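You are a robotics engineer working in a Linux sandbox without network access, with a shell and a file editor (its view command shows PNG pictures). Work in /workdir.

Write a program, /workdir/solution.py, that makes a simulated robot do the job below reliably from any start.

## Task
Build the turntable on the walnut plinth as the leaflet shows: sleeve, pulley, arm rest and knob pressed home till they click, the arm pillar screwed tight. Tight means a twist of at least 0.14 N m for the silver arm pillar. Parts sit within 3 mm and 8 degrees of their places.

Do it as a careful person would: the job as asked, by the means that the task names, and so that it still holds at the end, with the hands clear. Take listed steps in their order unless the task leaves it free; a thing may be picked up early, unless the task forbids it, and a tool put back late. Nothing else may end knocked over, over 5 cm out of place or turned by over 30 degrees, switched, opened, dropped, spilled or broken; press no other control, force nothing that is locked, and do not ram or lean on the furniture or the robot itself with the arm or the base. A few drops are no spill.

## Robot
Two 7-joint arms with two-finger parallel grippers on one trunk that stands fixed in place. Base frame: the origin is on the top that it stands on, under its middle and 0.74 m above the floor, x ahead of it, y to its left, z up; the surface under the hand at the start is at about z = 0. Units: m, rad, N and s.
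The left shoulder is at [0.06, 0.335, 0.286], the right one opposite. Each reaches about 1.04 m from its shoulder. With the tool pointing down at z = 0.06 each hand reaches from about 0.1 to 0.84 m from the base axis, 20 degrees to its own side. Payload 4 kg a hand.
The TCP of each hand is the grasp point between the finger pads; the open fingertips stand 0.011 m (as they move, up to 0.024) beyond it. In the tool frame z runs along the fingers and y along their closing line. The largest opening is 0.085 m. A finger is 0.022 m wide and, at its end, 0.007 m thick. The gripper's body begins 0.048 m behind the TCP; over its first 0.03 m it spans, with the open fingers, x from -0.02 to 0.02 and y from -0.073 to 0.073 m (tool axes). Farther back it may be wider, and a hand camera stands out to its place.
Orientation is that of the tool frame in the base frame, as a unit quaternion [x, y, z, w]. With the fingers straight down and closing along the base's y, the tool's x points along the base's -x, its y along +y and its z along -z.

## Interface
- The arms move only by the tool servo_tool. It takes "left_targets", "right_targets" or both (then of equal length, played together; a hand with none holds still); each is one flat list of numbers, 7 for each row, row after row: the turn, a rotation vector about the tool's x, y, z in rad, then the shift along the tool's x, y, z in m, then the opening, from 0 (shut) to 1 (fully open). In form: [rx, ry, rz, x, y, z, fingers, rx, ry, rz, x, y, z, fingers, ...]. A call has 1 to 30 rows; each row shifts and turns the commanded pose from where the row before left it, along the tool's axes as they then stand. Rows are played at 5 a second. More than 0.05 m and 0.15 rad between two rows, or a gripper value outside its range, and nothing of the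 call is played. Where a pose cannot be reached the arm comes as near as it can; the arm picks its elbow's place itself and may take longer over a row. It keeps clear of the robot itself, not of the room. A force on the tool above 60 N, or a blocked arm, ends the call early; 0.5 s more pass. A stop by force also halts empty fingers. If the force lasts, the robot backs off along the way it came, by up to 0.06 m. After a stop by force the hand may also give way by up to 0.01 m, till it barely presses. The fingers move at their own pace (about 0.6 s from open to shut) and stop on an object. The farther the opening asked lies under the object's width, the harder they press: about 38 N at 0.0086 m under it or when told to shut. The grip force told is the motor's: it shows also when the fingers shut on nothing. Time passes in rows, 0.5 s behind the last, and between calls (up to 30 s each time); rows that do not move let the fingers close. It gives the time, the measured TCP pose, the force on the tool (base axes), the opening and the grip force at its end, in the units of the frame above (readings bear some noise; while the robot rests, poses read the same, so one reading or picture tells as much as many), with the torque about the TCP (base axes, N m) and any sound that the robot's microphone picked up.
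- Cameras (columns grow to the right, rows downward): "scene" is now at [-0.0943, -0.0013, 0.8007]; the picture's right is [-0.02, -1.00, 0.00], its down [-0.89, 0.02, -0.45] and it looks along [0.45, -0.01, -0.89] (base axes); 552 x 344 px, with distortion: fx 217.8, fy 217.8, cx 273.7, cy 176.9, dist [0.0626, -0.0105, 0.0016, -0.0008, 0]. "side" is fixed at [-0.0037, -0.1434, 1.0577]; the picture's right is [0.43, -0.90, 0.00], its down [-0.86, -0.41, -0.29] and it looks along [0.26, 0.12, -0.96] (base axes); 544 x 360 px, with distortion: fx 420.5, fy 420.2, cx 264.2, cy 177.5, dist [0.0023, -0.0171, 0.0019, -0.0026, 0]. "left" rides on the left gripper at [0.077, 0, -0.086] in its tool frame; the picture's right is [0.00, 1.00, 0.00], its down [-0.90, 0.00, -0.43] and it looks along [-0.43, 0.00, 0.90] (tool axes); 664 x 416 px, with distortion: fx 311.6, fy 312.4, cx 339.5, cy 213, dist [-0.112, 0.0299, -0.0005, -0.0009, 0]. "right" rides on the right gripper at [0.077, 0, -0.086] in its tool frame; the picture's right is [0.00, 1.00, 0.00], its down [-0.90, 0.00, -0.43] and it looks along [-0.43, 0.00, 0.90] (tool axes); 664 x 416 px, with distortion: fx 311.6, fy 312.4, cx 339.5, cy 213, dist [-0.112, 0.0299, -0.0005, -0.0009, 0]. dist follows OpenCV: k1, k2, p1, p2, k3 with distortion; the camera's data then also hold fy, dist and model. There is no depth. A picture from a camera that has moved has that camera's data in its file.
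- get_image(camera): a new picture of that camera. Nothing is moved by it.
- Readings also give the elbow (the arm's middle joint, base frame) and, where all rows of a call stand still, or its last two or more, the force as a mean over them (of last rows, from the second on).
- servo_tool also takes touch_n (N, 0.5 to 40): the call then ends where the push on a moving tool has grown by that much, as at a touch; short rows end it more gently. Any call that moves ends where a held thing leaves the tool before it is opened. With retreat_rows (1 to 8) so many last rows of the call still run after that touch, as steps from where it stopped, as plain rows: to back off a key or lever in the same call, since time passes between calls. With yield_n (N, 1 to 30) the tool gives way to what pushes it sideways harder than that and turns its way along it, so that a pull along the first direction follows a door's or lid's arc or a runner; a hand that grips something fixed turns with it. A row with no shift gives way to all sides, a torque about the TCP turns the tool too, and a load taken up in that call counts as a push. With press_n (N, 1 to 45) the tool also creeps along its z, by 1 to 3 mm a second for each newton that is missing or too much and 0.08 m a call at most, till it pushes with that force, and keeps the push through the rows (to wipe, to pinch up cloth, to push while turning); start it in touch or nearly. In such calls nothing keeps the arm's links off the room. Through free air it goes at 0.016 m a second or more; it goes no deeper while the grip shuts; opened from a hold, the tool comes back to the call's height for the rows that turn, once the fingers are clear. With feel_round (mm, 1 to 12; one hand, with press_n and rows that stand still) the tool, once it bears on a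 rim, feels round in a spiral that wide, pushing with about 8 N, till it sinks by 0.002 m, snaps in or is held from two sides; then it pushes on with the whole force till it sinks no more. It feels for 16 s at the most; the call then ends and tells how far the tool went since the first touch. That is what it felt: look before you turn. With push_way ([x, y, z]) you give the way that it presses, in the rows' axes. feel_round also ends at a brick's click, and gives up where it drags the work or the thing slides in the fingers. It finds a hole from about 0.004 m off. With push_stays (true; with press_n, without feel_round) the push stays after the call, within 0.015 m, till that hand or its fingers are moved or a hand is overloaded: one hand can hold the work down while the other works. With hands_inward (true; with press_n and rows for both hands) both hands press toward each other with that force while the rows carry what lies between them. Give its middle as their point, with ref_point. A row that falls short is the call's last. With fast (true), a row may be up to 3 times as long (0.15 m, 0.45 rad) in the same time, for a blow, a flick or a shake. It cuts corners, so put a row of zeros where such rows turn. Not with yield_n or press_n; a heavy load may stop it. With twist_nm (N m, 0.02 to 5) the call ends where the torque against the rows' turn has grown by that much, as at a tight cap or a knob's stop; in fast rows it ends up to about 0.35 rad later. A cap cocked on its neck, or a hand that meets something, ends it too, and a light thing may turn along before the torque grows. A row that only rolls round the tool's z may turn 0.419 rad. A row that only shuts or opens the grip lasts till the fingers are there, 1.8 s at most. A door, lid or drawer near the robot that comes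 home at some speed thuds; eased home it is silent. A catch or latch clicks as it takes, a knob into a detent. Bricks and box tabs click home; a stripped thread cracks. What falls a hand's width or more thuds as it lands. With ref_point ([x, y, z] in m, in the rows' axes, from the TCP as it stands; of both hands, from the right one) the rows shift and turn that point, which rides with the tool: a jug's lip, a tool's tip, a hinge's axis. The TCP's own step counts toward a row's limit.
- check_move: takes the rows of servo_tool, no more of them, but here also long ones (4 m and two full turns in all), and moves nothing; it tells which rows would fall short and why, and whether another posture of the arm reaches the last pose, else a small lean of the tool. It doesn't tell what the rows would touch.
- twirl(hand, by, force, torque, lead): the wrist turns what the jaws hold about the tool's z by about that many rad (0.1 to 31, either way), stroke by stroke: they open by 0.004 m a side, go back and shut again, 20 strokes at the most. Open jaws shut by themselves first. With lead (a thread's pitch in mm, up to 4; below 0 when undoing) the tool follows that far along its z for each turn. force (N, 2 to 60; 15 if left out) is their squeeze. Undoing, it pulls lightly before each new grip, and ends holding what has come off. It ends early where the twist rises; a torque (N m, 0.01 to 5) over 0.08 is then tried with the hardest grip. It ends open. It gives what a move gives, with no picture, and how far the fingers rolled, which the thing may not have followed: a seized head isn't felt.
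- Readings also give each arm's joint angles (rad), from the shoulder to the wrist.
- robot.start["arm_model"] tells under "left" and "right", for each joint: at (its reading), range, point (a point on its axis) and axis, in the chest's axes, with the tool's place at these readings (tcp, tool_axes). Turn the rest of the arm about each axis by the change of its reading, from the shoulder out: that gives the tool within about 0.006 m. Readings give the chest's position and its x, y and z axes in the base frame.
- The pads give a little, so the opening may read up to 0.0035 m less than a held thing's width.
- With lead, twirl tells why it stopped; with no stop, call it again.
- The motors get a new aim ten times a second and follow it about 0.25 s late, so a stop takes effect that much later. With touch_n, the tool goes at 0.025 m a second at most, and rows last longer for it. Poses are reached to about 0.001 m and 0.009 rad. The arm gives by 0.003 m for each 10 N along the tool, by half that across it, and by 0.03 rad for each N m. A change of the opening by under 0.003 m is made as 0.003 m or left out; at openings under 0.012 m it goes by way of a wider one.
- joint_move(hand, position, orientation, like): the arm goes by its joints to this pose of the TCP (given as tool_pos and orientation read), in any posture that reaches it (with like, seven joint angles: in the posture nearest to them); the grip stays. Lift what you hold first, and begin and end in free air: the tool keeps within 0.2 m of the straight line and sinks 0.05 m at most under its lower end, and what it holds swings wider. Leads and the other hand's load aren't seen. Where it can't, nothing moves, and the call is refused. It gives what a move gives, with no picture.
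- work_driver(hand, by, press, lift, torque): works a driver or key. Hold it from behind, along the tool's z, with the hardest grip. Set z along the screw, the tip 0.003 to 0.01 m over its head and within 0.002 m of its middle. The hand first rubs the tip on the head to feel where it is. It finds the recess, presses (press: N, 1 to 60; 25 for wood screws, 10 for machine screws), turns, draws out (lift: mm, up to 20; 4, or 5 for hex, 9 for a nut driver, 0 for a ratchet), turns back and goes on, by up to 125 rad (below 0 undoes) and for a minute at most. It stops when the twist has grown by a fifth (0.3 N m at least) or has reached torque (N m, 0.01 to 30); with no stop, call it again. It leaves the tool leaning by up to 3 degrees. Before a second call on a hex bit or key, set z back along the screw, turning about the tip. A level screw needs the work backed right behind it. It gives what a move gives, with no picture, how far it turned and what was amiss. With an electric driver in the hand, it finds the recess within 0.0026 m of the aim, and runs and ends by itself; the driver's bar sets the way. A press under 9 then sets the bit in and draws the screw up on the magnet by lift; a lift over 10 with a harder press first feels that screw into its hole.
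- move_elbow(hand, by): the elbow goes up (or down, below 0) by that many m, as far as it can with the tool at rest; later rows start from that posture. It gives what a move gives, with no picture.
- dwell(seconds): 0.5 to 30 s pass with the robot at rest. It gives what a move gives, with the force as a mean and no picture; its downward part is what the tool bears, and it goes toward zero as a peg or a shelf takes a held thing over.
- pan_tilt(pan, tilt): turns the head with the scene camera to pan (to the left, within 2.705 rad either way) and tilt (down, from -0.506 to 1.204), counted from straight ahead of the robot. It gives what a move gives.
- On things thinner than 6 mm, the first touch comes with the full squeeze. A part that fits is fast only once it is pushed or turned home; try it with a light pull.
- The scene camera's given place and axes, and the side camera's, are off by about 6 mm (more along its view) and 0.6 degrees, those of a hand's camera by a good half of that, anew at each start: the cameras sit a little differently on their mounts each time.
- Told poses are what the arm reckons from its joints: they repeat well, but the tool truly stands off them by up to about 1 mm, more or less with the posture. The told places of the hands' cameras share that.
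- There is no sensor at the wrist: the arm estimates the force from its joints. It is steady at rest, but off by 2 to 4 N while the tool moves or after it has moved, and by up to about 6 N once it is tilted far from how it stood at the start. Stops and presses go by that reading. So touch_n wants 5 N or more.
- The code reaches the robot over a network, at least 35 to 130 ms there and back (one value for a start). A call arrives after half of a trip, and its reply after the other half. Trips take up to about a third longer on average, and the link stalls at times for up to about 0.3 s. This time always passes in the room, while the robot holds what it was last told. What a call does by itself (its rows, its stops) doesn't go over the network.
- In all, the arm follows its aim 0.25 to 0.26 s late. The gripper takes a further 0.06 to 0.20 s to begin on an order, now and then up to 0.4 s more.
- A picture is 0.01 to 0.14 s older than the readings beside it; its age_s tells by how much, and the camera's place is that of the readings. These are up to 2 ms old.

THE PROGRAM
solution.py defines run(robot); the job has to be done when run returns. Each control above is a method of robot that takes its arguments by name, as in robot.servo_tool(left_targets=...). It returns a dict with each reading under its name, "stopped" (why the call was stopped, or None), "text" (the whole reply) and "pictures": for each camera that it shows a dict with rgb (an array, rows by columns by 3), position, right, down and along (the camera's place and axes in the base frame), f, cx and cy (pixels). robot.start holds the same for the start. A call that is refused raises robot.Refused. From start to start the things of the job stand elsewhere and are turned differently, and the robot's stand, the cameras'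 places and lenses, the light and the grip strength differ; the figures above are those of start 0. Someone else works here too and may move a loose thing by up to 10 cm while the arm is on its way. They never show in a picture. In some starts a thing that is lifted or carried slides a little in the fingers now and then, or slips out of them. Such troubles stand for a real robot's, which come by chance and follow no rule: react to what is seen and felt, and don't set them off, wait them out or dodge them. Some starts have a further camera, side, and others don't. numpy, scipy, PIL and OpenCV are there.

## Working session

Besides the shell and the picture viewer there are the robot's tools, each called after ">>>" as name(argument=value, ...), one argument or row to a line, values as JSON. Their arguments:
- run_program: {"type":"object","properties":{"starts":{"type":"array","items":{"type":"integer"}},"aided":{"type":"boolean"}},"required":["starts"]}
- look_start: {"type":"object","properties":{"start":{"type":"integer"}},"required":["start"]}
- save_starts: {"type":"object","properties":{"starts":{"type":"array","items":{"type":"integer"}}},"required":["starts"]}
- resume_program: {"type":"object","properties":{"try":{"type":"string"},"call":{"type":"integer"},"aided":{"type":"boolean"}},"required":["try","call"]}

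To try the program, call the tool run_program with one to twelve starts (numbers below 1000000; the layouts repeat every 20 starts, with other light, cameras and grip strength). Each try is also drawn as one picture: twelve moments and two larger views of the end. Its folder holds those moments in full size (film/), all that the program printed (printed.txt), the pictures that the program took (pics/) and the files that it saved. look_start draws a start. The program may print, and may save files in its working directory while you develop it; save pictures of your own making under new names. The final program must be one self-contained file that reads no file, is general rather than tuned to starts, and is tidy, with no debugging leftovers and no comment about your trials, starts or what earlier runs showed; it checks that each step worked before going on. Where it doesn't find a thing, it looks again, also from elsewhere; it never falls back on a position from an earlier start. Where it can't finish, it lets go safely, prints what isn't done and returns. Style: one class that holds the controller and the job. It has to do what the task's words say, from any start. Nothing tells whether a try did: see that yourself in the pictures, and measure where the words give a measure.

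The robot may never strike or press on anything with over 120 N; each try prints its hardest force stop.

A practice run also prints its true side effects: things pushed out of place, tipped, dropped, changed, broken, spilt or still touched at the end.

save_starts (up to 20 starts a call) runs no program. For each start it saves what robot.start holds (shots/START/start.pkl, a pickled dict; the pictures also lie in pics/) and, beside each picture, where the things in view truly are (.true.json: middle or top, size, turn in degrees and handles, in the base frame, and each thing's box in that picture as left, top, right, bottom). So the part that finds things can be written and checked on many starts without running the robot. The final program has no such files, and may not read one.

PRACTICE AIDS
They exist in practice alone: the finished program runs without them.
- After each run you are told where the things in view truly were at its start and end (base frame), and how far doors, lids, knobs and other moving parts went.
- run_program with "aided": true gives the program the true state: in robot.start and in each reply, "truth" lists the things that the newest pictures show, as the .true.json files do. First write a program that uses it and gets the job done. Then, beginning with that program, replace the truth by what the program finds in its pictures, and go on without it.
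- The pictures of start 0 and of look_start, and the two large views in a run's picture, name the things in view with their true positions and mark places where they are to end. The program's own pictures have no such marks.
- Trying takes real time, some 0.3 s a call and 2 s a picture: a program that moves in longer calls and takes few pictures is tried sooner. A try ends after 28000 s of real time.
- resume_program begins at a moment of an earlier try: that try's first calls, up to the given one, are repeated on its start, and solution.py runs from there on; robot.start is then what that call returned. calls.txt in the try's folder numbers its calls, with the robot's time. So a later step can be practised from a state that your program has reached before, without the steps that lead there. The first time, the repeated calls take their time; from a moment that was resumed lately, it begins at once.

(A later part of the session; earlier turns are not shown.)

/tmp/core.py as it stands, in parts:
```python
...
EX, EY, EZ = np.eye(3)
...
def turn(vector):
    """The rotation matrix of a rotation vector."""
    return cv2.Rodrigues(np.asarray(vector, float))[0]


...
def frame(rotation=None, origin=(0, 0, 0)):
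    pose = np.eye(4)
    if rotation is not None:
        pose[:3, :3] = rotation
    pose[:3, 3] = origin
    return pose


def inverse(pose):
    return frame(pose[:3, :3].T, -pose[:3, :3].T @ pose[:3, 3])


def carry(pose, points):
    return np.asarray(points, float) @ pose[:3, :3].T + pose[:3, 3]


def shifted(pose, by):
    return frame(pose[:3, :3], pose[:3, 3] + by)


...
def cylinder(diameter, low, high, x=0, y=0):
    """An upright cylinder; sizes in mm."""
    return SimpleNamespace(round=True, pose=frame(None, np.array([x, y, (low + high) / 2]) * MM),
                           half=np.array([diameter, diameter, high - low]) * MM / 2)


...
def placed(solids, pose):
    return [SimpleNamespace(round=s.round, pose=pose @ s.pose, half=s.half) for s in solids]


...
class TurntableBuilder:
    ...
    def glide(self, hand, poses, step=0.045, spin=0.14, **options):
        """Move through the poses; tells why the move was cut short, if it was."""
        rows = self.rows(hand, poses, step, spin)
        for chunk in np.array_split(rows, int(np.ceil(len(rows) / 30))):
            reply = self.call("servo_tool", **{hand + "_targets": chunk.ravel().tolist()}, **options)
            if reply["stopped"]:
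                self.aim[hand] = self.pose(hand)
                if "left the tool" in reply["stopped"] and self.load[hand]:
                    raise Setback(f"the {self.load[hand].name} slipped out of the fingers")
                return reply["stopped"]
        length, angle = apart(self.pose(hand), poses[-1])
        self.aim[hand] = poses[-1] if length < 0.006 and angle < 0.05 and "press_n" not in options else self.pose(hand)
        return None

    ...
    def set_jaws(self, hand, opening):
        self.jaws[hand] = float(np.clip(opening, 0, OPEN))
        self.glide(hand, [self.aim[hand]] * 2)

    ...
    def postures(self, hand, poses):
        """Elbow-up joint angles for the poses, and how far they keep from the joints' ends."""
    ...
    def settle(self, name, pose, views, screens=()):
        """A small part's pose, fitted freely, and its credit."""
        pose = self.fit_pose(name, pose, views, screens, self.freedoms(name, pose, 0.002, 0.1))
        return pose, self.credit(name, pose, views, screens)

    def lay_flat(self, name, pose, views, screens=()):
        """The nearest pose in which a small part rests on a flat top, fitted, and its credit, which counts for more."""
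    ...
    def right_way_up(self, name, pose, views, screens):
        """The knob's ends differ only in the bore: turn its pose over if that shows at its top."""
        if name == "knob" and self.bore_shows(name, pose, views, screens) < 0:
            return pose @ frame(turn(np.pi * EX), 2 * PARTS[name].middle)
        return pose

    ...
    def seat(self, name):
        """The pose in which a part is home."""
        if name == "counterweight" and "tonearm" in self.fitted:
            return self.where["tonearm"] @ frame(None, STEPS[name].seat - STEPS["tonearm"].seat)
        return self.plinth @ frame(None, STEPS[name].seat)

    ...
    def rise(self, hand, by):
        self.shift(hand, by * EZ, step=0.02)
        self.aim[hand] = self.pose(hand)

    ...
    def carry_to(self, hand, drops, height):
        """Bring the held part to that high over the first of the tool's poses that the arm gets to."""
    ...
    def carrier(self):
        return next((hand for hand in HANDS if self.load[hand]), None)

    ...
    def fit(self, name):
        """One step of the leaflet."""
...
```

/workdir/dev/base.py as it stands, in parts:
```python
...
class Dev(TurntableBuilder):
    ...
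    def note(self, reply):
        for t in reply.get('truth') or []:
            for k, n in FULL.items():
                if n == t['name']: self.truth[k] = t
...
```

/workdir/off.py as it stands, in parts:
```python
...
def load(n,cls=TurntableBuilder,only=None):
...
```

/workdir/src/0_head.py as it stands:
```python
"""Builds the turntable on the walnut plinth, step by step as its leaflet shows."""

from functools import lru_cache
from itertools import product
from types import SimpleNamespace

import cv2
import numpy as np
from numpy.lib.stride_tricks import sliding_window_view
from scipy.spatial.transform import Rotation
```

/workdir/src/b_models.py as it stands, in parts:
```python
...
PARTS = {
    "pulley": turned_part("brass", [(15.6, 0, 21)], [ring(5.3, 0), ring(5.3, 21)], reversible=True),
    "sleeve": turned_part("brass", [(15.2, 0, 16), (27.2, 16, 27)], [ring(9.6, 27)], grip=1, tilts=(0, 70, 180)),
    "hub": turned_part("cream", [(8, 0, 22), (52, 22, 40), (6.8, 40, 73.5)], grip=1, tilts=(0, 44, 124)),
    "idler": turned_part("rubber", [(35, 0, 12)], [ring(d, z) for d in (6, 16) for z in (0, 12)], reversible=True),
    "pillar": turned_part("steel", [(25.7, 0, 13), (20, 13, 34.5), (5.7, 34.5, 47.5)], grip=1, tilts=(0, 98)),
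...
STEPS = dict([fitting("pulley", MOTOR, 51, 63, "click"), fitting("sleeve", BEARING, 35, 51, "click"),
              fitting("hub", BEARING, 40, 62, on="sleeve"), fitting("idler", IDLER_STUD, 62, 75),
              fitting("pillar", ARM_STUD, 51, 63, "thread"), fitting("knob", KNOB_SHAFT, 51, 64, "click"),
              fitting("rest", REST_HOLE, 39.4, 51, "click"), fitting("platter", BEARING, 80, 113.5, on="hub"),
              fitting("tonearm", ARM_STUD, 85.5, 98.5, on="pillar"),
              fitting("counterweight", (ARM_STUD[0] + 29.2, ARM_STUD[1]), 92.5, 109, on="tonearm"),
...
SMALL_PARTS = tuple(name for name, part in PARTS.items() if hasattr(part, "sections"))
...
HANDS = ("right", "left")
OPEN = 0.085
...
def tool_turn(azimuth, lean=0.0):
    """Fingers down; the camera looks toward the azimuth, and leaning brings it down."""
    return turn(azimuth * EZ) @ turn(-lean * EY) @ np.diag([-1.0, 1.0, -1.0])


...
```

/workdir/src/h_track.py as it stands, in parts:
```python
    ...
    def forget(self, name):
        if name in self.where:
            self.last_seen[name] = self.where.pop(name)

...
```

```bash
cd /workdir; cat src/g_hands.py src/h_track.py
```

```text
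    # ------------------------------------------------------------ taking and putting down

    def held(self, hand):
        """The pose of the part in the hand."""
        return self.pose(hand) @ self.load[hand].pose

    def holding(self, hand):
        return self.load[hand] is not None and abs(self.opening(hand) - self.load[hand].width + 0.001) < 0.004

    def ready(self, hand):
        """Get the other arm out of this one's way, and this one's camera measured; tells the views that it took."""
        self.park(self.other(hand))
        return [] if hand in self.calibrated else self.calibrate(hand)

    def play(self, name, tool, width):
        """How much wider than a part the jaws may stand here."""
        return next((p for p in (0.016, 0.011, 0.007) if self.margin(name, tool[None], width, p)[0] > 1.3), 0.004)

    def reach_for(self, name, plans):
        """Bring a hand over the part by the first of the plans that the arm can follow."""
        for plan in plans[:6]:
            self.ready(plan.hand)
            self.jaws[plan.hand] = plan.width and plan.width + self.play(name, plan.pick, plan.width)
            if self.travel(plan.hand, shifted(plan.pick, 0.045 * EZ), [plan.pick]):
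                return plan
        return None

    def grip(self, name, plan):
        """Go down round the part under the hand and shut the jaws on it."""
        hand, part = plan.hand, PARTS[name]
        view, screens = self.look(hand), self.screens([name])
        spread = np.diag([0.002, 0.002, 0.0002, 0, 0, 0.01 * part.keyed])
        pose = self.refine(part, plan.start, [view], spread, (5, 3, 2, 2), screens)[0]
        if apart(pose, plan.start)[0] > 0.004 or not self.is_there(name, pose, [view], screens):
            self.forget(name)
            raise Setback(f"the {name} is no longer where it was")
        pick = pose @ inverse(plan.start) @ plan.pick
        self.steady(hand, shifted(pick, 0.024 * EZ))
        for force in (8, 11):
            left = self.pose(hand)[2, 3] - pick[2, 3]
            if left > 0.0004:
                self.shift(hand, -left * EZ, step=0.006, touch_n=force)
        if self.pose(hand)[2, 3] - pick[2, 3] > 0.0025:
            self.forget(name)
            raise Setback(f"the fingers met something above the {name}")
        self.set_jaws(hand, 0)
        self.load[hand] = SimpleNamespace(name=name, width=plan.width, pose=inverse(self.pose(hand)) @ pose, tries=0)
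        self.forget(name)
        if not self.holding(hand):
            raise Setback(f"the jaws did not get the {name}")

    def rise(self, hand, by):
        self.shift(hand, by * EZ, step=0.02)
        self.aim[hand] = self.pose(hand)

    def let_go(self, hand, rise=0.05):
        """Open the jaws round the part and draw them up."""
        load = self.load[hand]
        self.where[load.name], self.load[hand] = self.held(hand), None
        self.set_jaws(hand, load.width + max(0.006, min(0.011, self.play(load.name, self.pose(hand), load.width))))
        self.rise(hand, rise)

    def carry_to(self, hand, drops, height):
        """Bring the held part to that high over the first of the tool's poses that the arm gets to."""
        for drop in drops[:8]:
            if self.travel(hand, shifted(drop, height * EZ), [drop]):
                if not self.holding(hand):
                    raise Setback(f"the {self.load[hand].name} is gone from the fingers")
                return drop
        raise Setback(f"the {hand} hand finds no way with the {self.load[hand].name}")

    def put_down(self, hand, drops):
        """Set the held part down on a free spot."""
        drop = self.carry_to(hand, drops, 0.03)
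        for force in (5, 7):
            left = self.pose(hand)[2, 3] - drop[2, 3]
            if left > 0.0015:
                self.lower(hand, left + 0.004, force)
        self.let_go(hand)

    # ------------------------------------------------------------ fitting

    def drift(self, view, screens=()):
        """How far the plinth and what is on it seem shifted from this posture, and the share of edges found."""
        things = [(PLINTH, self.plinth)] + [(PARTS[name], self.where[name]) for name in self.fitted]
        screens = [solid for thing, pose in things for solid in placed(thing.solids, pose)] + list(screens)
        spread = np.array([0.0012, 0.0012, 0.0005, 0, 0, 0.002])

        def moved(x):
            return nudged(self.plinth, x * spread) @ inverse(self.plinth)

        x, found = self.fit_edges(lambda x: [(view, inverse(moved(x)) @ self.camera(view), *thing) for thing in things],
                                  6, (5, 3, 2, 2), screens)
        return moved(x), found

    def study_load(self, hand, view):
        """Fit how the part sits in the fingers, in which it may have slid or tipped."""
        load = self.load[hand]
        part, pose = PARTS[load.name], view.tool @ load.pose
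        x, y, z = view.tool[:3, :3].T
        pivot = carry(view.tool, (0, 0, fingertip(load.width) - 0.006))

        def freedoms(shifts, turns):
            return np.block([[shifts, np.cross(turns.T, pose[:3, 3] - pivot).T], [np.zeros((3, 3)), turns]])

        firm = freedoms(np.c_[0.001 * x, 0.0005 * y, 0.0004 * z], np.c_[0.008 * x, 0.02 * y, 0.01 * z + 0.05 * part.keyed * pose[:3, 2]])
        loose = freedoms(np.c_[0.0015 * x, 0.0005 * y, 0.004 * unit(z - EZ)], np.c_[0.008 * x, 0.1 * y, 0.01 * z + 0.05 * part.keyed * pose[:3, 2]])
        fits = [self.refine(part, pose, [view], firm, (4, 3, 2, 2))[0]]
        fits += [self.refine(part, nudged(pose, loose @ (0, 0, slide, 0, tip, 0)), [view], loose, (5, 3, 2, 2))[0]
                 for slide, tip in product((0, 1, 2), (0, -1.5, 1.5))]
        matches = [self.edge_match(part, fit, [view]).mean() * (0.88 if k else 1) for k, fit in enumerate(fits)]
        load.pose = inverse(view.tool) @ fits[int(np.argmax(matches))]
        if max(matches) < 0.25:
            raise Setback(f"the {load.name} does not sit in the fingers as it should")

    @staticmethod
    def spin_at(name, seat, pose, freely=False):
        """The turn about its axis, of those that its seat allows, that is nearest to a part's own."""
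        own = (inverse(seat) @ pose)[:3, :3]
        own = np.arctan2(own[1, 0] - own[0, 1], own[0, 0] + own[1, 1])
        allowed = np.array([0, np.pi]) if name == "rest" else PARTS[name].spins
        return own if freely else allowed[np.cos(allowed - own).argmax()]

    def line_up(self, hand, drops):
        """Bring the held part over its pin or hole; tells the pose in which it will be home, as seen from here."""
        load = self.load[hand]
        part, step = PARTS[load.name], STEPS[load.name]
        for _ in range(3):
            drop = self.carry_to(hand, drops, step.depth + 0.014 + 0.5 * min(load.width, 0.045))
            view = self.look(hand)
            self.study_load(hand, view)
            drift, found = self.drift(view, placed(part.solids, self.held(hand)))
            if found < 0.35:
                raise Setback("the plinth is not where it was")
            home = drift @ self.seat(load.name)
            home = home @ frame(turn(self.spin_at(load.name, home, self.held(hand), len(part.spins) == 24) * EZ))
            length, angle = apart(home @ inverse(load.pose), drop)
            if length < 0.005 and angle < 0.07:
                return home
            drops = self.drops(hand, [self.seat(load.name)])
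        raise Setback(f"the {load.name} keeps shifting in the fingers")

    def insert(self, hand, home, short=0.0):
        """Lower the held part onto its pin or into its hole, till it bears or is that short of home."""
        name = self.load[hand].name
        depth = STEPS[name].depth

        def left():
            return self.held(hand)[2, 3] - home[2, 3]

        self.steady(hand, shifted(home @ inverse(self.load[hand].pose), (depth + 0.004) * EZ))
        felt = False
        for force in (6, 8, 10, 12, 15):
            touched = self.lower(hand, left() - (short or -0.005), force)
            if left() < max(short + 0.001, 0.0022 + THREAD_LENGTH * (name == "pillar")):
                return
            if touched and left() > depth - 0.0025 and force > 6 and not felt:
                self.glide(hand, [self.aim[hand]] * 3, press_n=8, feel_round=4, push_way=(-self.aim[hand][2, :3]).tolist())
                felt = True
        if left() > depth / 2:
            raise Setback(f"the {name} does not go in")

    def touch_top(self, name):
        """Lay the shut fingertips on a part's top; tells the hand, and how far the part stands above its seat."""
        top = PARTS[name].edges[:, 2].max()
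        grips = self.grips(name, self.seat(name), top_holds(top, 0, np.arange(12) * np.pi / 12))
        plan = self.reach_for(name, self.carries([grips], grips, 3))
        if not plan:
            raise Setback(f"no hand gets over the {name}")
        hand, drift = plan.hand, self.drift(self.look(plan.hand))[0]
        pose = drift @ plan.pick
        self.steady(hand, shifted(pose, 0.012 * EZ))
        for force in (6, 8):
            touched = self.lower(hand, self.pose(hand)[2, 3] - pose[2, 3] + 0.007, force)
        if not touched:
            self.forget(name)
            raise Setback(f"the {name} is not on its place")
        return hand, self.pose(hand)[2, 3] - pose[2, 3]

    def clicked(self):
        return "snap" in self.sounds or "click" in self.sounds

    def press(self, hand, most):
        """Push straight down, harder and harder, till there is a click or the push is that hard."""
        total, force = np.zeros(3), np.zeros(3)
        rest = np.array(self.state[hand + "_contact_force"]) * (1, 1, 0)
        while not self.clicked() and force[2] < most - 2 and total[2] > -0.04:
            by = np.r_[np.clip(force[:2] / 5000, -0.001, 0.001), -np.clip((most - force[2]) / 3000, 0.001, 0.004)]
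            if self.glide(hand, [shifted(self.aim[hand], by)] * 3):
                return
            total, force = total + by, np.array(self.state[hand + "_contact_force"]) - rest
        self.shift(hand, -total, step=0.006)
        self.aim[hand] = self.pose(hand)

    def press_home(self, name):
        """Press a part that sits on its place till it clicks."""
        for _ in range(2):
            hand, proud = self.touch_top(name)
            if proud < 0.004:
                self.press(hand, 50)
            self.rise(hand, 0.05)
            if self.clicked():
                return
        raise Setback(f"the {name} does not click")

    def square_rest(self):
        """Take the arm rest by its fork and turn that to the line of the tonearm."""
        ways = top_holds(0.0535, 0.018, np.zeros(1))
        start, seat = self.where["rest"], self.seat("rest")
        seat = shifted(seat, (start[2, 3] - seat[2, 3]) * EZ)
        if start[:3, 0] @ seat[:3, 0] < 0:
            seat = seat @ frame(turn(np.pi * EZ))
        plan = self.reach_for("rest", self.carries([self.grips("rest", start, ways)], self.grips("rest", seat, ways), 3))
        if not plan:
            raise Setback("no hand gets at the arm rest's fork")
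        hand = plan.hand
        self.grip("rest", plan)
        axis = frame(None, self.held(hand)[:3, 3])
        yaw = turn_vector(plan.drop[:3, :3] @ self.pose(hand)[:3, :3].T)[2]
        start = self.aim[hand]
        self.go(hand, [axis @ frame(turn(share * yaw * EZ)) @ inverse(axis) @ start for share in np.linspace(0.1, 1, 10)])
        self.set_jaws(hand, plan.width + 0.006)
        self.set_jaws(hand, 0)
        self.press(hand, 20)
        self.let_go(hand)
        self.where["rest"] = seat

    def screw(self, hand):
        """Run the held pillar down its stud and tighten it."""
        self.where["pillar"], self.load[hand] = self.seat("pillar"), None
        for _ in range(5):
            reply = self.call("twirl", hand=hand, by=31, force=15, torque=PILLAR_TWIST, lead=THREAD_PITCH)
            self.aim[hand], self.jaws[hand] = self.pose(hand), self.opening(hand)
            self.tight = "rose to the torque" in reply["text"] and abs(reply["fingers rolled"]) < 0.3
            if self.tight:
                break
        self.rise(hand, 0.05)
        if not self.tight:
            raise Setback("the pillar does not come tight")

    # ------------------------------------------------------------ keeping track of things

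    def forget(self, name):
        if name in self.where:
            self.last_seen[name] = self.where.pop(name)

    def is_there(self, name, pose, views, screens):
        return self.likeness(name, pose, views, screens) > 0.25

    def middle(self, name):
        return carry(self.where[name], PARTS[name].middle)

    def close_ups(self, point, count, distances=(0.17, 0.21, 0.27), views=()):
        """Pictures of a point from near by and from different sides, by the hand that is at work if it can."""
        hands = sorted(HANDS, key=lambda h: (self.load[h] is None, h in self.parked))
        taken, screens = [], self.screens(self.where)
        for hand in hands:
            if self.load[self.other(hand)] or len(taken) == count:
                break
            self.ready(hand)
            if not self.load[hand]:
                self.jaws[hand] = OPEN
            poses, _ = self.vantages(hand, point, distances, (-0.45, -0.2, 0, 0.25))
            eyes = (poses @ self.mount[hand])[:, :3, 3]
            around = point + 0.012 * np.array([EX, -EX, EY, -EY]) + 0.008 * EZ
            blocked = np.array([hidden(screens, around, eye).sum() for eye in eyes])
            while len(taken) < count and len(poses):
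                alike = sum(np.exp(8 * (unit(eyes - point) @ unit(self.camera(v)[:3, 3] - point) - 1)) for v in [*views, *taken])
                view = self.look_from(hand, poses, 0.2 * self.effort(hand, poses) + 2 * alike + 0.5 * blocked
                                      + 8 * np.linalg.norm(eyes - point, axis=1))
                if not view:
                    break
                taken.append(view)
        return taken

    def audit(self, views):
        """Forget the loose parts that the views should show and do not."""
        for name in [name for name in self.where if name not in self.fitted]:
            part, screens = PARTS[name], self.screens([name])
            points = carry(self.where[name], part.edges[::5, :3])
            clear = [view for view in views if self.shows(view, points, screens)[1].mean() > 0.7
                     and np.linalg.norm(self.camera(view)[:3, 3] - self.middle(name)) < 0.33]
            if clear and not self.is_there(name, self.refit(name, clear)[0], clear, screens):
                self.forget(name)

    def refit(self, name, views):
        """A part's pose and likeness, fitted anew from where it is thought to be."""
        pose, screens = self.where[name], self.screens([name])
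        if name in SMALL_PARTS:
            return self.lay_flat(name, *self.settle(name, pose, views, screens), views, screens)
        pose = self.refine(PARTS[name], pose, views, self.freedoms(name, pose, 0.002, 0.01), (5, 3, 2, 2), screens)[0]
        return pose, self.likeness(name, pose, views, screens)

    def inspect(self, name):
        """Look at a part from near by, to know just how it lies; it is forgotten if it is not there."""
        part, screens = PARTS[name], self.screens([name])
        views = self.close_ups(self.middle(name), 2, 0.8 * part.radius + np.array([0.15, 0.19, 0.25]))
        fits = [self.refit(name, views)]
        if name in SMALL_PARTS and views:
            pose, likeness = self.recognise(name, self.middle(name), views, 0.008, screens)
            fits.append((pose, likeness - 0.05))
        self.where[name], likeness = max(fits, key=lambda fit: fit[1])
        if likeness < 0.3:
            self.forget(name)
        self.audit(views)

    def locate(self, name):
        """Know where all loose parts are, and just how this one lies."""
        for _ in range(3):
            self.search()
            if name in self.where:
                self.inspect(name)
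            if name in self.where:
                self.search()
                return
        raise Setback(f"the {name} is not to be found")

    def check_plinth(self):
        """Measure the plinth's pose again, and find it anew if it has been moved."""
        old = self.plinth
        for anew in (False, True):
            if anew:
                for hand in HANDS:
                    self.park(hand)
                self.plinth = self.glimpse_plinth(self.call("get_image", camera="scene")["pictures"]["scene"])[1]
            views = self.close_ups(carry(self.plinth, (-0.03, 0, PLINTH_TOP * MM)), 2 + anew, (0.27, 0.32))
            if anew:
                self.place_plinth(views)
            screens = [solid for name in self.fitted for solid in placed(PARTS[name].solids, self.plinth @ inverse(old) @ self.where[name])]
            screens += [solid for hand in HANDS if self.load[hand] for view in views
                        for solid in placed(PARTS[self.load[hand].name].solids, view.tool @ self.load[hand].pose)]
            pose, found = self.refine(DECK, self.plinth, views, np.array([0.004, 0.004, 0, 0, 0, 0.02]), (10, 8, 5, 3, 2, 2), screens)
            if found > 0.45:
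                self.plinth = pose
                self.where.update({name: pose @ inverse(old) @ self.where[name] for name in self.fitted})
                return
        self.plinth = old
```

```bash
cd /workdir; cat src/i_job.py src/z_run.py dev/a1.py dev/base.py dev/xlib.py build.sh resume.sh lg.sh
```

```text
    # ------------------------------------------------------------ the job

    def get_bearings(self):
        """Find the plinth, the leaflet and the parts."""
        self.find_plinth()
        views = []
        for hand in HANDS:
            views += self.ready(hand)
            if hand == HANDS[0]:
                self.place_leaflet(views)
            views += self.survey(hand, self.patch((-0.36, 0.36), (-0.54, 0.12) if hand == "right" else (-0.21, 0.42)), views)
            self.adjust(hand, [view for view in views if view.hand == hand], PLINTH, (3, 2, 2))
        self.find_cloth(views)
        self.take_stock(views)

    def carrier(self):
        return next((hand for hand in HANDS if self.load[hand]), None)

    def on_seat(self, name):
        """Whether a part sits on its pin or in its hole, home or not."""
        x, y, z = (inverse(self.seat(name)) @ self.where[name])[:3, 3] if name in self.where else np.ones(3)
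        if name in self.where and PARTS[name].reversible:
            x, y, z = carry(inverse(self.seat(name)), self.middle(name)) - PARTS[name].middle
        return np.hypot(x, y) < 0.003 and -0.004 < z < STEPS[name].depth - 0.003 and abs(self.where[name][2, 2]) > 0.98

    def fetch(self, name):
        """Take a part so that it can be fitted, if need be after putting it down elsewhere or otherwise."""
        straight = STEPS[name].fastening == "thread"
        for _ in range(4):
            starts, goal = self.takings(name, self.where[name]), self.grips(name, self.seat(name))
            direct = self.reach_for(name, self.carries(starts, goal, 3, straight))
            plan = direct or self.reach_for(name, self.detours(name, starts, goal, straight))
            if not plan:
                break
            self.grip(name, plan)
            self.rise(plan.hand, 0.04)
            if direct:
                return plan
            self.put_down(plan.hand, self.drops(plan.hand, [plan.end]) or [plan.drop])
            self.locate(name)
        raise Setback(f"no hand can bring the {name} to its place")

    def bring(self, name):
        """Carry a part to the plinth and set it on its pin or in its hole."""
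        hand, fastening = self.carrier(), STEPS[name].fastening
        if hand:
            drops = self.drops(hand, [self.seat(name)])
        else:
            plan = self.fetch(name)
            hand, drops = plan.hand, [plan.drop] + self.drops(plan.hand, [self.seat(name)])
        self.load[hand].tries += 1
        home = self.line_up(hand, drops)
        self.sounds = ""
        self.insert(hand, home, 0.003 if name == "rest" else 0)
        if fastening == "thread":
            self.screw(hand)
        else:
            if fastening == "click" and name != "rest":
                self.press(hand, 18)
            self.let_go(hand)

    def fasten(self, name):
        """Press or screw home a part that sits on its place."""
        if STEPS[name].fastening == "thread" and not self.tight:
            grips = self.grips(name, self.where[name])
            plan = self.reach_for(name, self.carries([grips], grips, 3, True))
            if not plan:
                raise Setback(f"no hand gets at the {name}")
            self.grip(name, plan)
            self.screw(plan.hand)
        if name == "rest" and not self.clicked():
            self.square_rest()
        if STEPS[name].fastening == "click" and not self.clicked():
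            self.press_home(name)

    def verify(self, name):
        """Make sure by sight that a part is where it belongs."""
        part, seat = PARTS[name], self.seat(name)
        pose = seat @ frame(turn(self.spin_at(name, seat, self.where[name]) * EZ))
        self.where[name] = pose
        views = self.close_ups(self.middle(name), 1, 0.8 * part.radius + np.array([0.15, 0.19, 0.25]))
        screens = self.screens([name])
        drift = self.drift(views[0], placed(part.solids, pose))[0] if views else np.eye(4)
        spread = np.array([0.0005, 0.0005, 0.002, 0, 0, 0.05 * part.keyed])
        seen = self.refine(part, drift @ pose, views, spread, (5, 3, 2, 2), screens)[0]
        self.where[name] = inverse(drift) @ seen
        length, angle = apart(self.where[name], pose)
        if views and (length > 0.0025 or angle > 0.12 or not self.is_there(name, seen, views, screens)):
            self.forget(name)
            raise Setback(f"the {name} is not in its place")

    def recover(self):
        """After a setback, get the hands clear and the plinth measured; a part that will not go in is put down."""
        for hand in HANDS:
            self.aim[hand] = self.pose(hand)
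            load = self.load[hand]
            if load and not self.holding(hand):
                self.last_seen[load.name], self.load[hand] = self.held(hand), None
                self.jaws[hand] = self.opening(hand) if self.opening(hand) < load.width else load.width + 0.008
            if hand not in self.parked:
                self.rise(hand, 0.05 * (self.pose(hand)[2, 3] < 0.16))
        self.check_plinth()
        hand = self.carrier()
        if hand and (self.load[hand].tries > 1 or not self.drops(hand, [self.seat(self.load[hand].name)])):
            self.put_away(hand)

    def put_away(self, hand):
        name = self.load[hand].name
        self.put_down(hand, self.drops(hand, [self.last_seen[name], *self.stops(name, 2)]))

    def fit(self, name):
        """One step of the leaflet."""
        self.sounds, trouble = "", None
        for _ in range(8):
            try:
                if trouble:
                    self.recover()
                if not self.carrier():
                    self.locate(name)
                if not self.on_seat(name):
                    self.bring(name)
                self.fasten(name)
                self.verify(name)
                self.fitted.append(name)
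                return
            except Setback as setback:
                trouble = setback
                self.report(f"{name}: {trouble}")
        raise trouble

    def report(self, text):
        print(text)

    def stand_clear(self):
        """Let go of what is held and fold both arms away."""
        for hand in sorted(HANDS, key=lambda h: h in self.parked):
            try:
                if self.load[hand] and self.holding(hand):
                    self.put_away(hand)
                self.park(hand)
            except Setback as trouble:
                self.report(str(trouble))

    def build(self):
        try:
            self.get_bearings()
            for name in STEPS:
                self.fit(name)
        except Setback as trouble:
            self.report(f"Not done: {', '.join(name for name in STEPS if name not in self.fitted)} ({trouble}).")
        else:
            self.report("The turntable is built.")
        if self.plinth is not None:
            self.stand_clear()


def run(robot):
    TurntableBuilder(robot).build()
def main(b):
    aid()
    if b.resumed: b.get_bearings=lambda:None; f=b.fit; b.fit=lambda n: n in b.fitted or f(n)
    b.build()


import pickle, time, traceback
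np.set_printoptions(precision=2, suppress=True, linewidth=200)
FULL = dict(pulley='brass motor pulley', sleeve='brass bearing sleeve', hub='cream drive hub', idler='rubber idler wheel', pillar='silver arm pillar', knob='teal speed knob', rest='black arm rest', counterweight='brass counterweight', adapter='yellow singles adapter', weight='black record weight', platter='spoked platter', tonearm='tonearm', plinth='walnut plinth', leaflet='turntable leaflet')
class Dev(TurntableBuilder):
    def __init__(self, robot):
        self.shots = []; self.truth = {}; self.n = 0; self.tag = ''; self.t0 = time.time()
        super().__init__(robot)
        self.note(robot.start)
    def note(self, reply):
        for t in reply.get('truth') or []:
            for k, n in FULL.items():
                if n == t['name']: self.truth[k] = t
    def call(self, control, **a):
        r = super().call(control, **a); self.n += 1; self.note(r); self.reply = r
        return r
    def shortfall(self, hand, poses):
        r = super().shortfall(hand, poses); self.n += 1
        if r: self.log('short', r[:170])
        return r
    def look(self, hand):
        v = super().look(hand)
        self.shots.append(dict(hand=hand, tool=v.tool, opening=v.opening, lens=v.lens, rgb=self.reply['pictures'][hand]['rgb'], tag=self.tag, n=self.n, truth=dict(self.truth), q=self.joints(hand)))
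        v.id = len(self.shots) - 1
        return v
    def log(self, *a):
        print(f"[{self.n} {self.state['time_s']:.0f}s v{len(self.shots)}]", *a, file=self.__dict__.setdefault('lf', None) or self.__dict__.__setitem__('lf', open('log.txt', 'w')) or self.lf, flush=True)
    KEEP = 'mount calibrated plinth board leaflet clutter where fitted'.split()
    def save(self):
        pickle.dump(dict(shots=self.shots, truth=self.truth, start={k: v for k, v in self.state.items() if k not in ('pictures','truth')}, **{k: getattr(self, k) for k in self.KEEP}), open('dump.pkl', 'wb'))
    def checkpoint(self, label):
        d={k: v for k, v in self.__dict__.items() if k not in ('robot','shots','lf','reply','views','said')}
        d['state']={k: v for k, v in self.state.items() if k!='pictures'}
        pickle.dump(d, open(f'cp_{label}.pkl', 'wb')); open('cps.txt','a').write(f'{label} {self.n}\n')
    def true(self, n):
        t=self.truth[n]; return f"{n} {carry(inverse(self.plinth),t['centre'])*1e3} z{np.array(t['foot_top_z'])*1e3} tilt{t['tilt']} yaw{t['yaw']}"
    def said(self):
        r=self.reply; h='right' if 'right_contact_force' in r else 'left'
        return ' | '.join(l for l in r['text'].splitlines() if not l.startswith(('left_','right_','left joints','right joints','stops so far','chest','head ','time_s','pictures','truth')))[:400].replace('the force on the tool changed by as much as was asked','touch').split('; the commanded')[0]
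def run(robot):
    if 'CP' in globals():
        import base64, zlib
        b = Dev.__new__(Dev); b.__dict__.update(pickle.loads(zlib.decompress(base64.b64decode(CP)))); b.robot = robot; b.shots = []; b.views = []; b.t0 = time.time(); b.resumed = True
        b.state.update(robot.start)
    else: b = Dev(robot); b.resumed = False
    try: main(b)
    except Exception: b.log(traceback.format_exc()); print('CRASH', traceback.format_exc()[-500:])
    b.log('real', round(time.time() - b.t0)); b.save()
_uw = Dev.unwind
def _unwind(self, hand):
    q = self.joints(hand); r = _uw(self, hand); self.log('unwind', r, q, self.joints(hand)); return r
Dev.unwind = _unwind
def tilt(pose): return np.degrees(angle_between(pose[:3, 2], EZ))
def bmid(n,pose):
    e=PARTS[n].edges[:,:3]; return carry(pose,(e.min(0)+e.max(0))/2)
def D(p): return f"{p.hand[0]}{-p.merit:.1f}/{np.degrees(np.arccos(-p.pick[2,2].clip(-1,1))):.0f}>{np.degrees(np.arcsin(-p.drop[2,0])):.0f}"
def P(b,x): return (carry(inverse(b.plinth),x)*1e3).round(1)
def ERR(b,n,pose):
    if n not in b.truth: return ''
    t=b.truth[n]; return f"err{((bmid(n,pose)-t['centre'])*1e3).round(1)} tilt{tilt(pose):.0f}/{t['tilt']}"
def wrap(name,after=None,before=None):
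    f=getattr(Dev,name)
    def g(b,*a,**k):
        if before: before(b,*a,**k)
        r=f(b,*a,**k)
        if after:
            try: after(b,r,*a,**k)
            except Exception: b.log('LOGERR',name,traceback.format_exc()[-300:])
        return r
    setattr(Dev,name,g)
def st(b,h,t):
    s=b.state; b.log(t,h[0],P(b,b.held(h)[:3,3] if b.load[h] else b.pose(h)[:3,3]),'F',s[h+'_contact_force'],'w',s[h+'_grip_width'],b.said()[:160])
def tag(t):
    def f(b,*a,**k): b.tag=t+' '+' '.join(x for x in a if isinstance(x,str) and x in PARTS)
    return f
wrap('report',lambda b,r,t:b.log('REPORT',t))
wrap('fit',lambda b,r,n:b.log('== DONE',n,b.true(n) if n in b.truth else ''),lambda b,n:(b.log('== STEP',n),b.checkpoint(n)))
wrap('calibrate',None,lambda b,h:setattr(b,'tag','cal'))
wrap('survey',lambda b,r,h,*a,**k:b.log('survey',h,len(r)),lambda b,*a,**k:setattr(b,'tag','survey'))
wrap('inspect',lambda b,r,n:b.log('inspect',n,ERR(b,n,b.where[n]) if n in b.where else 'GONE'),tag('inspect'))
wrap('verify',lambda b,r,n:b.log('verify',n,P(b,b.where[n][:3,3]),ERR(b,n,b.where[n])),tag('verify'))
wrap('is_there',lambda b,r,n,p,V,S:(not r or b.tag.startswith(('grip','verify'))) and b.log('there',n,r,round(b.likeness(n,p,V,S),2),'' if r else ERR(b,n,p)))
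wrap('reach_for',lambda b,r,n,pl:b.log('plan',n,len(pl),r and D(r),r and (carry(inverse(r.pick)@r.start,PARTS[n].middle)*1e3).round(1),r and round(b.jaws[r.hand]*1e3)))
wrap('grip',lambda b,r,n,p:st(b,p.hand,'gripped'),tag('grip'))
wrap('put_down',lambda b,r,h,d:st(b,h,'put'))
def _sl0(b,h,v): b.l0=b.load[h].pose
wrap('study_load',lambda b,r,h,v:b.log('inhand',((b.load[h].pose-b.l0)[:3,3]*1e3).round(1),np.degrees(turn_vector(b.load[h].pose[:3,:3]@b.l0[:3,:3].T)).round(1),round(b.edge_match(PARTS[b.load[h].name],b.held(h),[v]).mean(),2),ERR(b,b.load[h].name,b.held(h))),_sl0)
wrap('drift',lambda b,r,*a:b.log('drift',((r[0]@b.plinth-b.plinth)[:3,3]*1e3).round(1),round(r[1],2)))
wrap('line_up',None,tag('lineup'))
wrap('lower',lambda b,r,h,by,f:st(b,h,f'lower{by*1e3:.1f}/{f}'))
wrap('press',lambda b,r,h,m:b.log('pressed',m,'maxF',b.maxf,b.sounds),lambda b,*a:setattr(b,'maxf',0))
wrap('touch_top',lambda b,r,n:b.log('proud',n,round(r[1]*1e3,1)),tag('top'))
wrap('check_plinth',lambda b,r:b.log('plinth',(b.plinth-b.p0)[:3,3]*1e3,b.true('plinth') if 'plinth' in b.truth else ''),lambda b:(setattr(b,'p0',b.plinth),setattr(b,'tag','plinth')))
def _call(b,r,c,**a):
    b.maxf=max(getattr(b,'maxf',0),*[r.get(h+'_contact_force',[0,0,0])[2] for h in HANDS])
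    if c=='twirl' or a.get('feel_round'): st(b,a.get('hand') or ('left' if 'left_targets' in a else 'right'),c)
    elif 'heard' in r['text'] or (r['stopped'] and 'as much as' not in r['stopped']): b.log('NOTE',c,b.said())
    for n in ('leaflet','plinth',*PARTS):
        if n in b.truth:
            c=np.array(b.truth[n]['centre']); o=b.__dict__.setdefault('tc',{}).get(n,c); b.tc[n]=c
            cur=next((s for s in STEPS if s not in b.fitted),None)
            if n!=cur and np.linalg.norm(c-o)>0.0015: b.log('MOVED',n,((c-o)*1e3).round(),b.truth[n]['tilt'])
wrap('call',_call)
def truth_search(b,views=()):
    miss=[n for n in STEPS if n not in b.where and not any(l and l.name==n for l in b.load.values())]
    if miss and not views: b.call('get_image',camera='scene')
    for n in miss:
        t=b.truth[n]; c=np.array(t['centre']); b.tag='find '+n
        if n in SMALL_PARTS:
            V=b.best_views(views,c,b.screens()) if views else []
            if len(V)<2: V=b.close_ups(c,2); c=np.array(b.truth[n]['centre'])
            b.where[n],l=b.recognise(n,c,V,0.008,b.screens())
        else:
            r=turn(np.radians(t['yaw']+90)*EZ); b.where[n]=frame(r,c-bmid(n,frame(r))); l=1
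        b.log('found',n,round(l,2),ERR(b,n,b.where[n]))
def aid():
    Dev.search=truth_search; Dev.take_stock=truth_search
    def cloth(b,V): b.clutter=placed([cylinder(190,0,100,37,-540)],b.board)
    Dev.find_cloth=cloth
#!/bin/bash
# usage: build.sh [devfile]   (no arg = final)
cd /workdir
cat src/0_head.py src/[a-y]_*.py > /tmp/core.py
if [ -z "$1" ]; then cat /tmp/core.py src/z_run.py > solution.py; else cat /tmp/core.py dev/base.py dev/xlib.py dev/$1.py > solution.py; fi
cp /tmp/core.py core.py
python3 -m py_compile solution.py
#!/bin/bash
# usage: resume.sh rundir label devname
cd /workdir; ./build.sh $3
python3 - <<P
import pickle,base64,zlib
raw=open('runs/$1/cp_$2.pkl','rb').read()
open('solution.py','a').write('\nCP=%r\n'%base64.b64encode(zlib.compress(raw)).decode())
print('call',pickle.loads(raw)['n'])
P
#!/bin/bash
# lg.sh run start from [to] : log of a step range, compact
f=$(ls -d /workdir/runs/$(printf %03d $1)_start$2)/log.txt
awk -v a="STEP $3" -v b="STEP ${4:-zzz}" 'index($0,a){p=1} index($0,b){p=0} p' $f | sed -E 's/stopped in row [0-9]+ \((left|right) hand\): //; s/ +/ /g; s/\[ /[/g' | cut -c1-${W:-150}
```

```bash
cd /workdir; sed -n 262,282p src/c_move.py; cat off.py bench.py; ls; ls runs; cat t4.py | head -30
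```

```text
        for may_unwind in (True, False):
            path = self.route(hand, goal)
            if path is None:
                break
            if not self.shortfall(hand, path + list(onward)):
                self.parked.discard(hand)
                self.go(hand, path)
                return True
            if not (may_unwind and self.unwind(hand)):
                break
        return False

    def park(self, hand):
        """Fold the arm away to its own side."""
        arm, side = self.arms[hand], 1 if hand == "left" else -1
        for azimuth, height in ((1.7, 0.2), (2.0, 0.2), (1.3, 0.25), (0.9, 0.3), (0.4, 0.3)):
            goal = frame(tool_turn(side * azimuth + np.pi), arm.shoulder * (1, 1, 0) + 0.27 * heading(side * azimuth)
                         + height * EZ)
            if hand in self.parked or self.travel(hand, goal):
                self.parked.add(hand)
                return
import pickle, cv2, numpy as np, importlib, glob, time
from core import *
import core
from vz import gam, grid
np.set_printoptions(precision=2, suppress=True, linewidth=200)
class Fake:
    class Refused(Exception): pass
    def __init__(s,start): s.start=start
def rundir(n):
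    if isinstance(n,tuple): return '/workdir/runs/%03d_start%d'%n
    return glob.glob('/workdir/runs/%03d_*'%n)[0]
def load(n,cls=TurntableBuilder,only=None):
    d=pickle.load(open(rundir(n)+'/dump.pkl','rb'))
    d['start']['pictures']={h:dict(f=311.6,cx=339.5,cy=213,rgb=np.zeros((416,664,3))) for h in HANDS}
    b=cls(Fake(d['start'])); b.lens.update({s['hand']:s['lens'] for s in d['shots']})
    for k,v in d.items():
        if k not in('shots','start'): setattr(b,k,v)
    V=[]
    for i,s in enumerate(d['shots']):
        im=cv2.GaussianBlur(s['rgb'].astype(np.float32),(0,0),0.7)
        V.append(SimpleNamespace(**s,id=i,image=im,field=edge_field(im),materials=materials(im,edge_field(im))) if (only is None or only(i,s)) else None)
    return b,V
def overlay(b,v,things,k=1,center=None,w=80,col=(0,255,0),h=None,screens=(),text=None):
    img=gam(v.rgb[...,::-1]); cam=b.camera(v)
    if center is not None:
        c=project(v.lens,carry(inverse(cam),center)); h=h or w
        o=c-(w,h); size=(int(2*w*k),int(2*h*k))
    else: o=np.zeros(2); size=(int(img.shape[1]*k),int(img.shape[0]*k))
    M=np.array([[1/k,0,o[0]],[0,1/k,o[1]]])
    out=cv2.warpAffine(img,M,size,flags=cv2.INTER_CUBIC|cv2.WARP_INVERSE_MAP)
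    cols=[col,(0,0,255),(255,0,255),(255,255,0),(0,255,255)]
    for t in things:
        th,pose=t[:2]
        e=b.seen_edges(v,cam,th,pose,screens)
        if not len(e): continue
        px=(project(v.lens,carry(inverse(cam)@pose,e[:,:3]))-o)*k
        for p in px: cv2.circle(out,(int(round(p[0]*8)),int(round(p[1]*8))),6,t[2] if len(t)>2 else col,-1,cv2.LINE_AA,3)
    if text: cv2.putText(out,text,(3,14),0,0.45,(0,255,255),1,cv2.LINE_AA)
    return out
def tilt(pose): return np.degrees(angle_between(pose[:3, 2], EZ))
def bmid(n,pose):
    z=PARTS[n].edges[:,2]; return carry(pose,(z.min()+z.max())/2*EZ)
# close-up benchmark: recognise at (noisy) true centre from the 2 close-ups of each part
from off import *
import sys
R=[(8,s) for s in (31,32,33,34,35,36,37,38,39,29,22,24)]+[(20,s) for s in (0,1,2,11)]
want=sys.argv[1:] or SMALL_PARTS; ims=[]; rng=np.random.default_rng(0); t0=time.time(); stat={}
for r in R:
    b,V=load(r,only=lambda i,s:s['tag'].split(' ')[-1] in want and (r[0]==8 or s['tag'].startswith('inspect'))); V=[v for v in V if v]; b.where={}
    b.clutter=placed([cylinder(190,0,60,37,-540)],b.board)
    G=[]
    for v in V:
        n=v.tag.split(' ')[-1]
        if G and G[-1][0]==n and len(G[-1][1])<2 and v.id==G[-1][1][-1].id+1: G[-1][1].append(v)
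        else: G.append((n,[v]))
    for n,W in G:
        if len(W)<2 or n not in W[-1].truth or W[0].truth.get(n)!=W[1].truth[n]: continue
        t=W[-1].truth[n]; c=np.array(t['centre']); S=b.screens()
        p,l=b.recognise(n,c+rng.normal(0,0.001,3),W,0.008,S); e=(bmid(n,p)-c)*1e3; dt=tilt(p)-t['tilt']
        if PARTS[n].reversible: dt=min(abs(dt),abs(180-tilt(p)-t['tilt']))
        stat.setdefault(n,[]).append(l)
        ex=f"bore{b.bore_shows(n,p,W,S):.2f}" if n=='knob' else ''
        if np.linalg.norm(e)>2.2 or abs(dt)>4 or l<0.45 or (n=='knob' and t['tilt']>0): print(r,W[0].id,n,round(l,2),e,round(tilt(p)),t['tilt'],b.supported(n,p),ex)
        if len(want)==1:
            v=W[0]; far=np.linalg.norm(b.camera(v)[:3,3]-c); w=1.3*PARTS[n].radius*312/far
            ims.append(cv2.resize(overlay(b,v,[(PARTS[n],p)],100/w,c,w,text=f"{r[1]}:{v.id} {l:.2f}"),(200,200)))
print({n:(len(l),round(min(l),2),round(np.median(l),2)) for n,l in stat.items()},round(time.time()-t0))
if ims: cv2.imwrite('v/a.png',grid(ims,7))
__pycache__
all.pkl
bench.py
build.sh
cams003.pkl
colours.pkl
core.py
dev
fits008.pkl
lg.sh
lib0.py
m1.py
m2.py
m3.py
match.py
meas.py
off.py
old
pics
resume.sh
runs
shots
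show.py
solution.py
src
start0
t1.py
t2.py
t3.py
t4.py
t5.py
t6.py
t7.py
t8.py
v
vz.py
002_start0
003_start0
004_start16
005_start0
006_start20
007_start21
007_start22
007_start23
007_start24
007_start25
007_start26
007_start27
007_start28
007_start29
007_start30
008_start22
008_start24
008_start29
008_start31
008_start32
008_start33
008_start34
008_start35
008_start36
008_start37
008_start38
008_start39
009_start0
010_start0
011_start0
012_start0
013_start0
014_start0
015_start0
016_start0
017_start0
018_start0
019_start0
020_start0
020_start1
020_start11
020_start2
from off import *
import sys
ALL=pickle.load(open('all.pkl','rb'))
def setup(k):
    b,V=load(ALL[k]['run'],only=lambda i,s:False); b.where=dict(ALL[k]['where']); b.clutter=placed([cylinder(170,0,60,37,-540)],b.board)
    for n in SMALL_PARTS:
        p=b.where[n]; pts=carry(p,PARTS[n].edges[:,:3]); b.where[n]=shifted(p,EZ*max(0,-pts[:,2].min()))
    return b
def explain(b,h,n,pose):
    part=PARTS[n]; W=holds(n)
    spins=np.array([pose@frame(turn(s*EZ)) for s in part.spins]); T=(spins[None]@W.tools[:,None]).reshape(-1,4,4)
    T=T[(T[:,2,2]<-0.2)&(abs(T[:,2,1])<0.45)]
    room=np.minimum(b.postures(h,T)[1],b.postures(h,T+np.outer(np.r_[EZ,0],(0,0,0,0.05)))[1]); n0=len(T); T=T[room>0.06]
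    if not len(T): return f"{h[0]}: no IK of {n0}"
    w=part.grip[0]*MM; sp=hand_spheres(w); sp=np.vstack([hand_spheres(w+PLAY),sp[sp[:,2]==sp[:,2].max()]]); need=0.001+0.06*(fingertip(w)-sp[:,2])
    S=b.obstacles([n]); gaps,gap,_=b.room_for(h,T,sp,S,False); m=np.minimum((gaps-need).min(1),gap-0.012); k=m.argmax(); j=(gaps[k]-need).argmin()
    P=carry(T[k],sp[j,:3]); s=S[int(np.argmin([distance([s],P) for s in S]))]
    return f"{h[0]}: ik{len(T)} short{m[k]*1e3:.1f} rob{gap[k]*1e3:.0f} sph{(sp[j]*1e3).round().astype(int)} solid{(s.half*2e3).round().astype(int)} lean{np.degrees(np.arccos(-T[k,2,2])):.0f}"
if __name__=='__main__':
  for k in sorted(ALL):
    b=setup(k)
    for n in STEPS:
        W=holds(n); ch=np.arange(len(W.leans)); p=b.where[n]
        if not any(np.isfinite(b.rate(h,n,q,ch,0.05)[1]).any() for h in HANDS for q in [p,p@frame(turn(np.pi*EX),2*PARTS[n].middle)][:1+PARTS[n].reversible]):
            print(k,n,round(tilt(p)),*[explain(b,h,n,p) for h in HANDS])
        b.where[n]=b.seat(n)
```

```bash
cd /workdir; python3 - <<'E'
import re
p='src/h_track.py'; s=open(p).read()
s=s.replace('''            return self.lay_flat(name, *self.settle(name, pose, views, screens), views, screens)
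''','''            free = self.settle(name, pose, views, screens)
            pose, credit = max(free, self.lay_flat(name, free[0], views, screens), key=lambda fit: fit[1])
            return self.right_way_up(name, pose, views, screens), credit
''')
open(p,'w').write(s)
E
./build.sh a1
cat > emu.py <<'E'
# kinematic emulator: whole job with perfect vision and contact, to find planning failures
from off import *
import sys, copy
ALL=pickle.load(open('all.pkl','rb'))
class Emu(TurntableBuilder):
    log=[]
    def call(s,control,**a):
        r=dict(text='',stopped=None)
        if control=='servo_tool':
            for h in HANDS:
                if h+'_targets' in a:
                    P=s.P[h]; rows=np.reshape(a[h+'_targets'],(-1,7)); s.T+=0.2*len(rows)+0.6
                    for w in rows:
                        P=P@frame(turn(w[:3]),w[3:6]); s.W[h]=max(w[6]*OPEN,s.width[h])
                        if s.postures(h,P[None])[1][0]<-0.0: s.bad+=1
                    s.P[h]=P
        return r
    def pose(s,h): return s.P[h] if hasattr(s,'P') else super().pose(h)
    def joints(s,h): return s.postures(h,s.P[h][None])[0][0]
    def opening(s,h): return s.W[h]
    def shortfall(s,h,poses): return None
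    def look(s,h): s.looks+=1; return SimpleNamespace(hand=h,tool=s.pose(h),opening=s.opening(h),lens=s.lens[h])
    def refine(s,thing,pose,*a,**k): return pose,1.0
    def likeness(s,*a,**k): return 1.0
    def drift(s,*a,**k): return np.eye(4),1.0
    def recognise(s,n,*a,**k): return s.where[n],1.0
    def refit(s,n,V): return s.where[n],1.0
    def study_load(s,*a,**k): pass
    def check_plinth(s): pass
    def audit(s,V): pass
    def search(s,*a):
        for n in STEPS:
            if n not in s.where and not s.carrier(): s.where[n]=s.last_seen[n]
    def grip(s,n,plan):
        s.note+=f" {plan.hand[0]}{-plan.merit:.1f}"
        h=plan.hand; s.look(h); s.go(h,[plan.pick]); s.width[h]=plan.width-0.001; s.set_jaws(h,0)
        s.load[h]=SimpleNamespace(name=n,width=plan.width,pose=inverse(s.pose(h))@plan.start,tries=0); s.forget(n)
    def let_go(s,h,rise=0.05): s.width[h]=0; super().let_go(h,rise)
    def put_down(s,h,drops):
        d=s.carry_to(h,drops,0.03); s.go(h,[d]); s.let_go(h); s.note+=' put'
    def insert(s,h,home,short=0): s.go(h,[home@inverse(s.load[h].pose)])
    def press(s,h,most):
        if most>30: s.sounds='snap'
    def touch_top(s,n):
        s.lower=lambda *a:True
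        return super().touch_top(n)[0],0.001
    def screw(s,h): s.where['pillar'],s.load[h]=s.seat('pillar'),None; s.width[h]=0; s.tight=True; s.set_jaws(h,0.028); s.rise(h,0.05)
    def report(s,t): s.note+=' !'+t.split(': ')[-1][:40]; s.errs+=1; s.hook(s,t)
    hook=staticmethod(lambda s,t:None)
    def close_ups(s,p,c,*a,**k):
        r=super().close_ups(p,c,*a,**k)
        if len(r)<c: s.note+=f' views{len(r)}'
        return r
def setup(k,seed=None):
    b,V=load(ALL[k]['run'],Emu,only=lambda i,s:False); b.where=dict(ALL[k]['where']); b.clutter=placed([cylinder(190,0,100,37,-540)],b.board)
    for n in SMALL_PARTS:
        p=b.where[n]; pts=carry(p,PARTS[n].edges[:,:3]); b.where[n]=shifted(p,EZ*max(0,-pts[:,2].min()))
    b.leaflet=b.board@frame(None,(0.165,0,0)) if not hasattr(b,'leaflet') else b.leaflet
    b.P={h:frame(tool_turn(np.pi),(0.43,y,0.29)) for h,y in (('left',.2),('right',-.2))}; b.aim=dict(b.P); b.W={h:OPEN for h in HANDS}; b.width={h:0 for h in HANDS}
    b.T=b.looks=b.bad=b.errs=0; b.calibrated=set(HANDS); b.fitted=[]; b.parked=set(); b.note=''
    return b
def go(k,verbose=True):
    b=setup(k); out=[]; t0=time.time()
    for n in STEPS:
        b.note=''; e=b.errs
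        try: b.fit(n)
        except Setback as t: out.append(f'FAIL {n}{b.note[:150]}'); break
        if b.errs>e or 'put' in b.note or 'views' in b.note: out.append(n+b.note[:150])
    print(k,f'T{b.T:.0f} looks{b.looks} bad{b.bad} cpu{time.time()-t0:.0f}','; '.join(out),flush=True)
if __name__=='__main__':
    for k in map(int,sys.argv[1:]): go(k)
E
python3 -c "
import pickle; A=pickle.load(open('all.pkl','rb')); print({k:A[k]['run'] for k in sorted(A)}); print(A[0].keys())"
export OMP_NUM_THREADS=1 OPENBLAS_NUM_THREADS=1; (timeout 550 python3 emu.py 0 2 4 6 8 10 12 14 16 18 > e0.txt 2>&1 &) ; timeout 550 python3 emu.py 1 3 5 7 9 11 13 15 17 19 > e1.txt 2>&1; cat e0.txt e1.txt
```

```text
{0: (6, 20), 1: (7, 21), 2: (8, 22), 3: (7, 23), 4: (8, 24), 5: (7, 25), 6: (7, 26), 7: (7, 27), 8: (7, 28), 9: (8, 29), 10: (7, 30), 11: (8, 31), 12: (8, 32), 13: (8, 33), 14: (8, 34), 15: (8, 35), 16: (8, 36), 17: (8, 37), 18: (8, 38), 19: (8, 39)}
dict_keys(['run', 'where', 'truth'])
0 T307 looks68 bad0 cpu18 rest l9.7 put l5.0 l1.1
2 T354 looks68 bad0 cpu21 sleeve l7.8 put r3.2; adapter l5.6 !the left hand finds no way with the adap
4 T325 looks68 bad0 cpu17 rest r9.4 put r5.4 r1.1
6 T293 looks65 bad0 cpu17 
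8 T462 looks79 bad0 cpu61 pulley l8.5 put l6.0; FAIL weight !no hand can bring the weight to its plac !no hand can bring the weight to its plac !no hand can bring the weight to its plac !no hand can bring the 
10 T365 looks74 bad0 cpu22 pulley r9.0 put r5.2; sleeve l7.1 put l2.8; knob l7.4 put r4.8
12 T321 looks68 bad0 cpu16 rest l8.9 put r5.8 r1.1
1 T383 looks71 bad0 cpu20 pulley r9.2 put r5.5; sleeve l6.8 put l2.8
3 T272 looks65 bad0 cpu16 
5 T375 looks71 bad0 cpu20 idler l4.1 !the left hand finds no way with the idle !the left hand finds no way with the idle put l2.8; rest l8.7 put r5.8 r1.1
7 T319 looks68 bad0 cpu17 rest r8.1 put r5.3 r1.1
9 T368 looks71 bad0 cpu19 pulley r8.2 put r5.3; pillar l4.9 put l2.3
11 T349 looks63 bad0 cpu22 pulley r9.4 put r5.5; sleeve l7.0 put l2.8; FAIL rest r9.7 !the right hand finds no way with the res put r9.7 !the right hand finds no way with the res put r9.7 !the right hand finds no way with the res 
13 T88 looks16 bad0 cpu14 FAIL pulley !no hand can bring the pulley to its plac !no hand can bring the pulley to its plac !no hand can bring the pulley to its plac !no hand can bring the 
15 T379 looks80 bad0 cpu25 pulley r11.5 put r5.3; sleeve r7.3 put r2.8; hub r7.4 put r2.9; pillar r5.0 put r2.3; rest r12.4 put r5.1 r1.5
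17 T357 looks66 bad0 cpu16 pulley views0 r5.1; rest r8.8 put r5.4 r1.1
19 T72 looks16 bad0 cpu9 FAIL pulley !no hand can bring the pulley to its plac !no hand can bring the pulley to its plac !no hand can bring the pulley to its plac !no hand can bring the 
```

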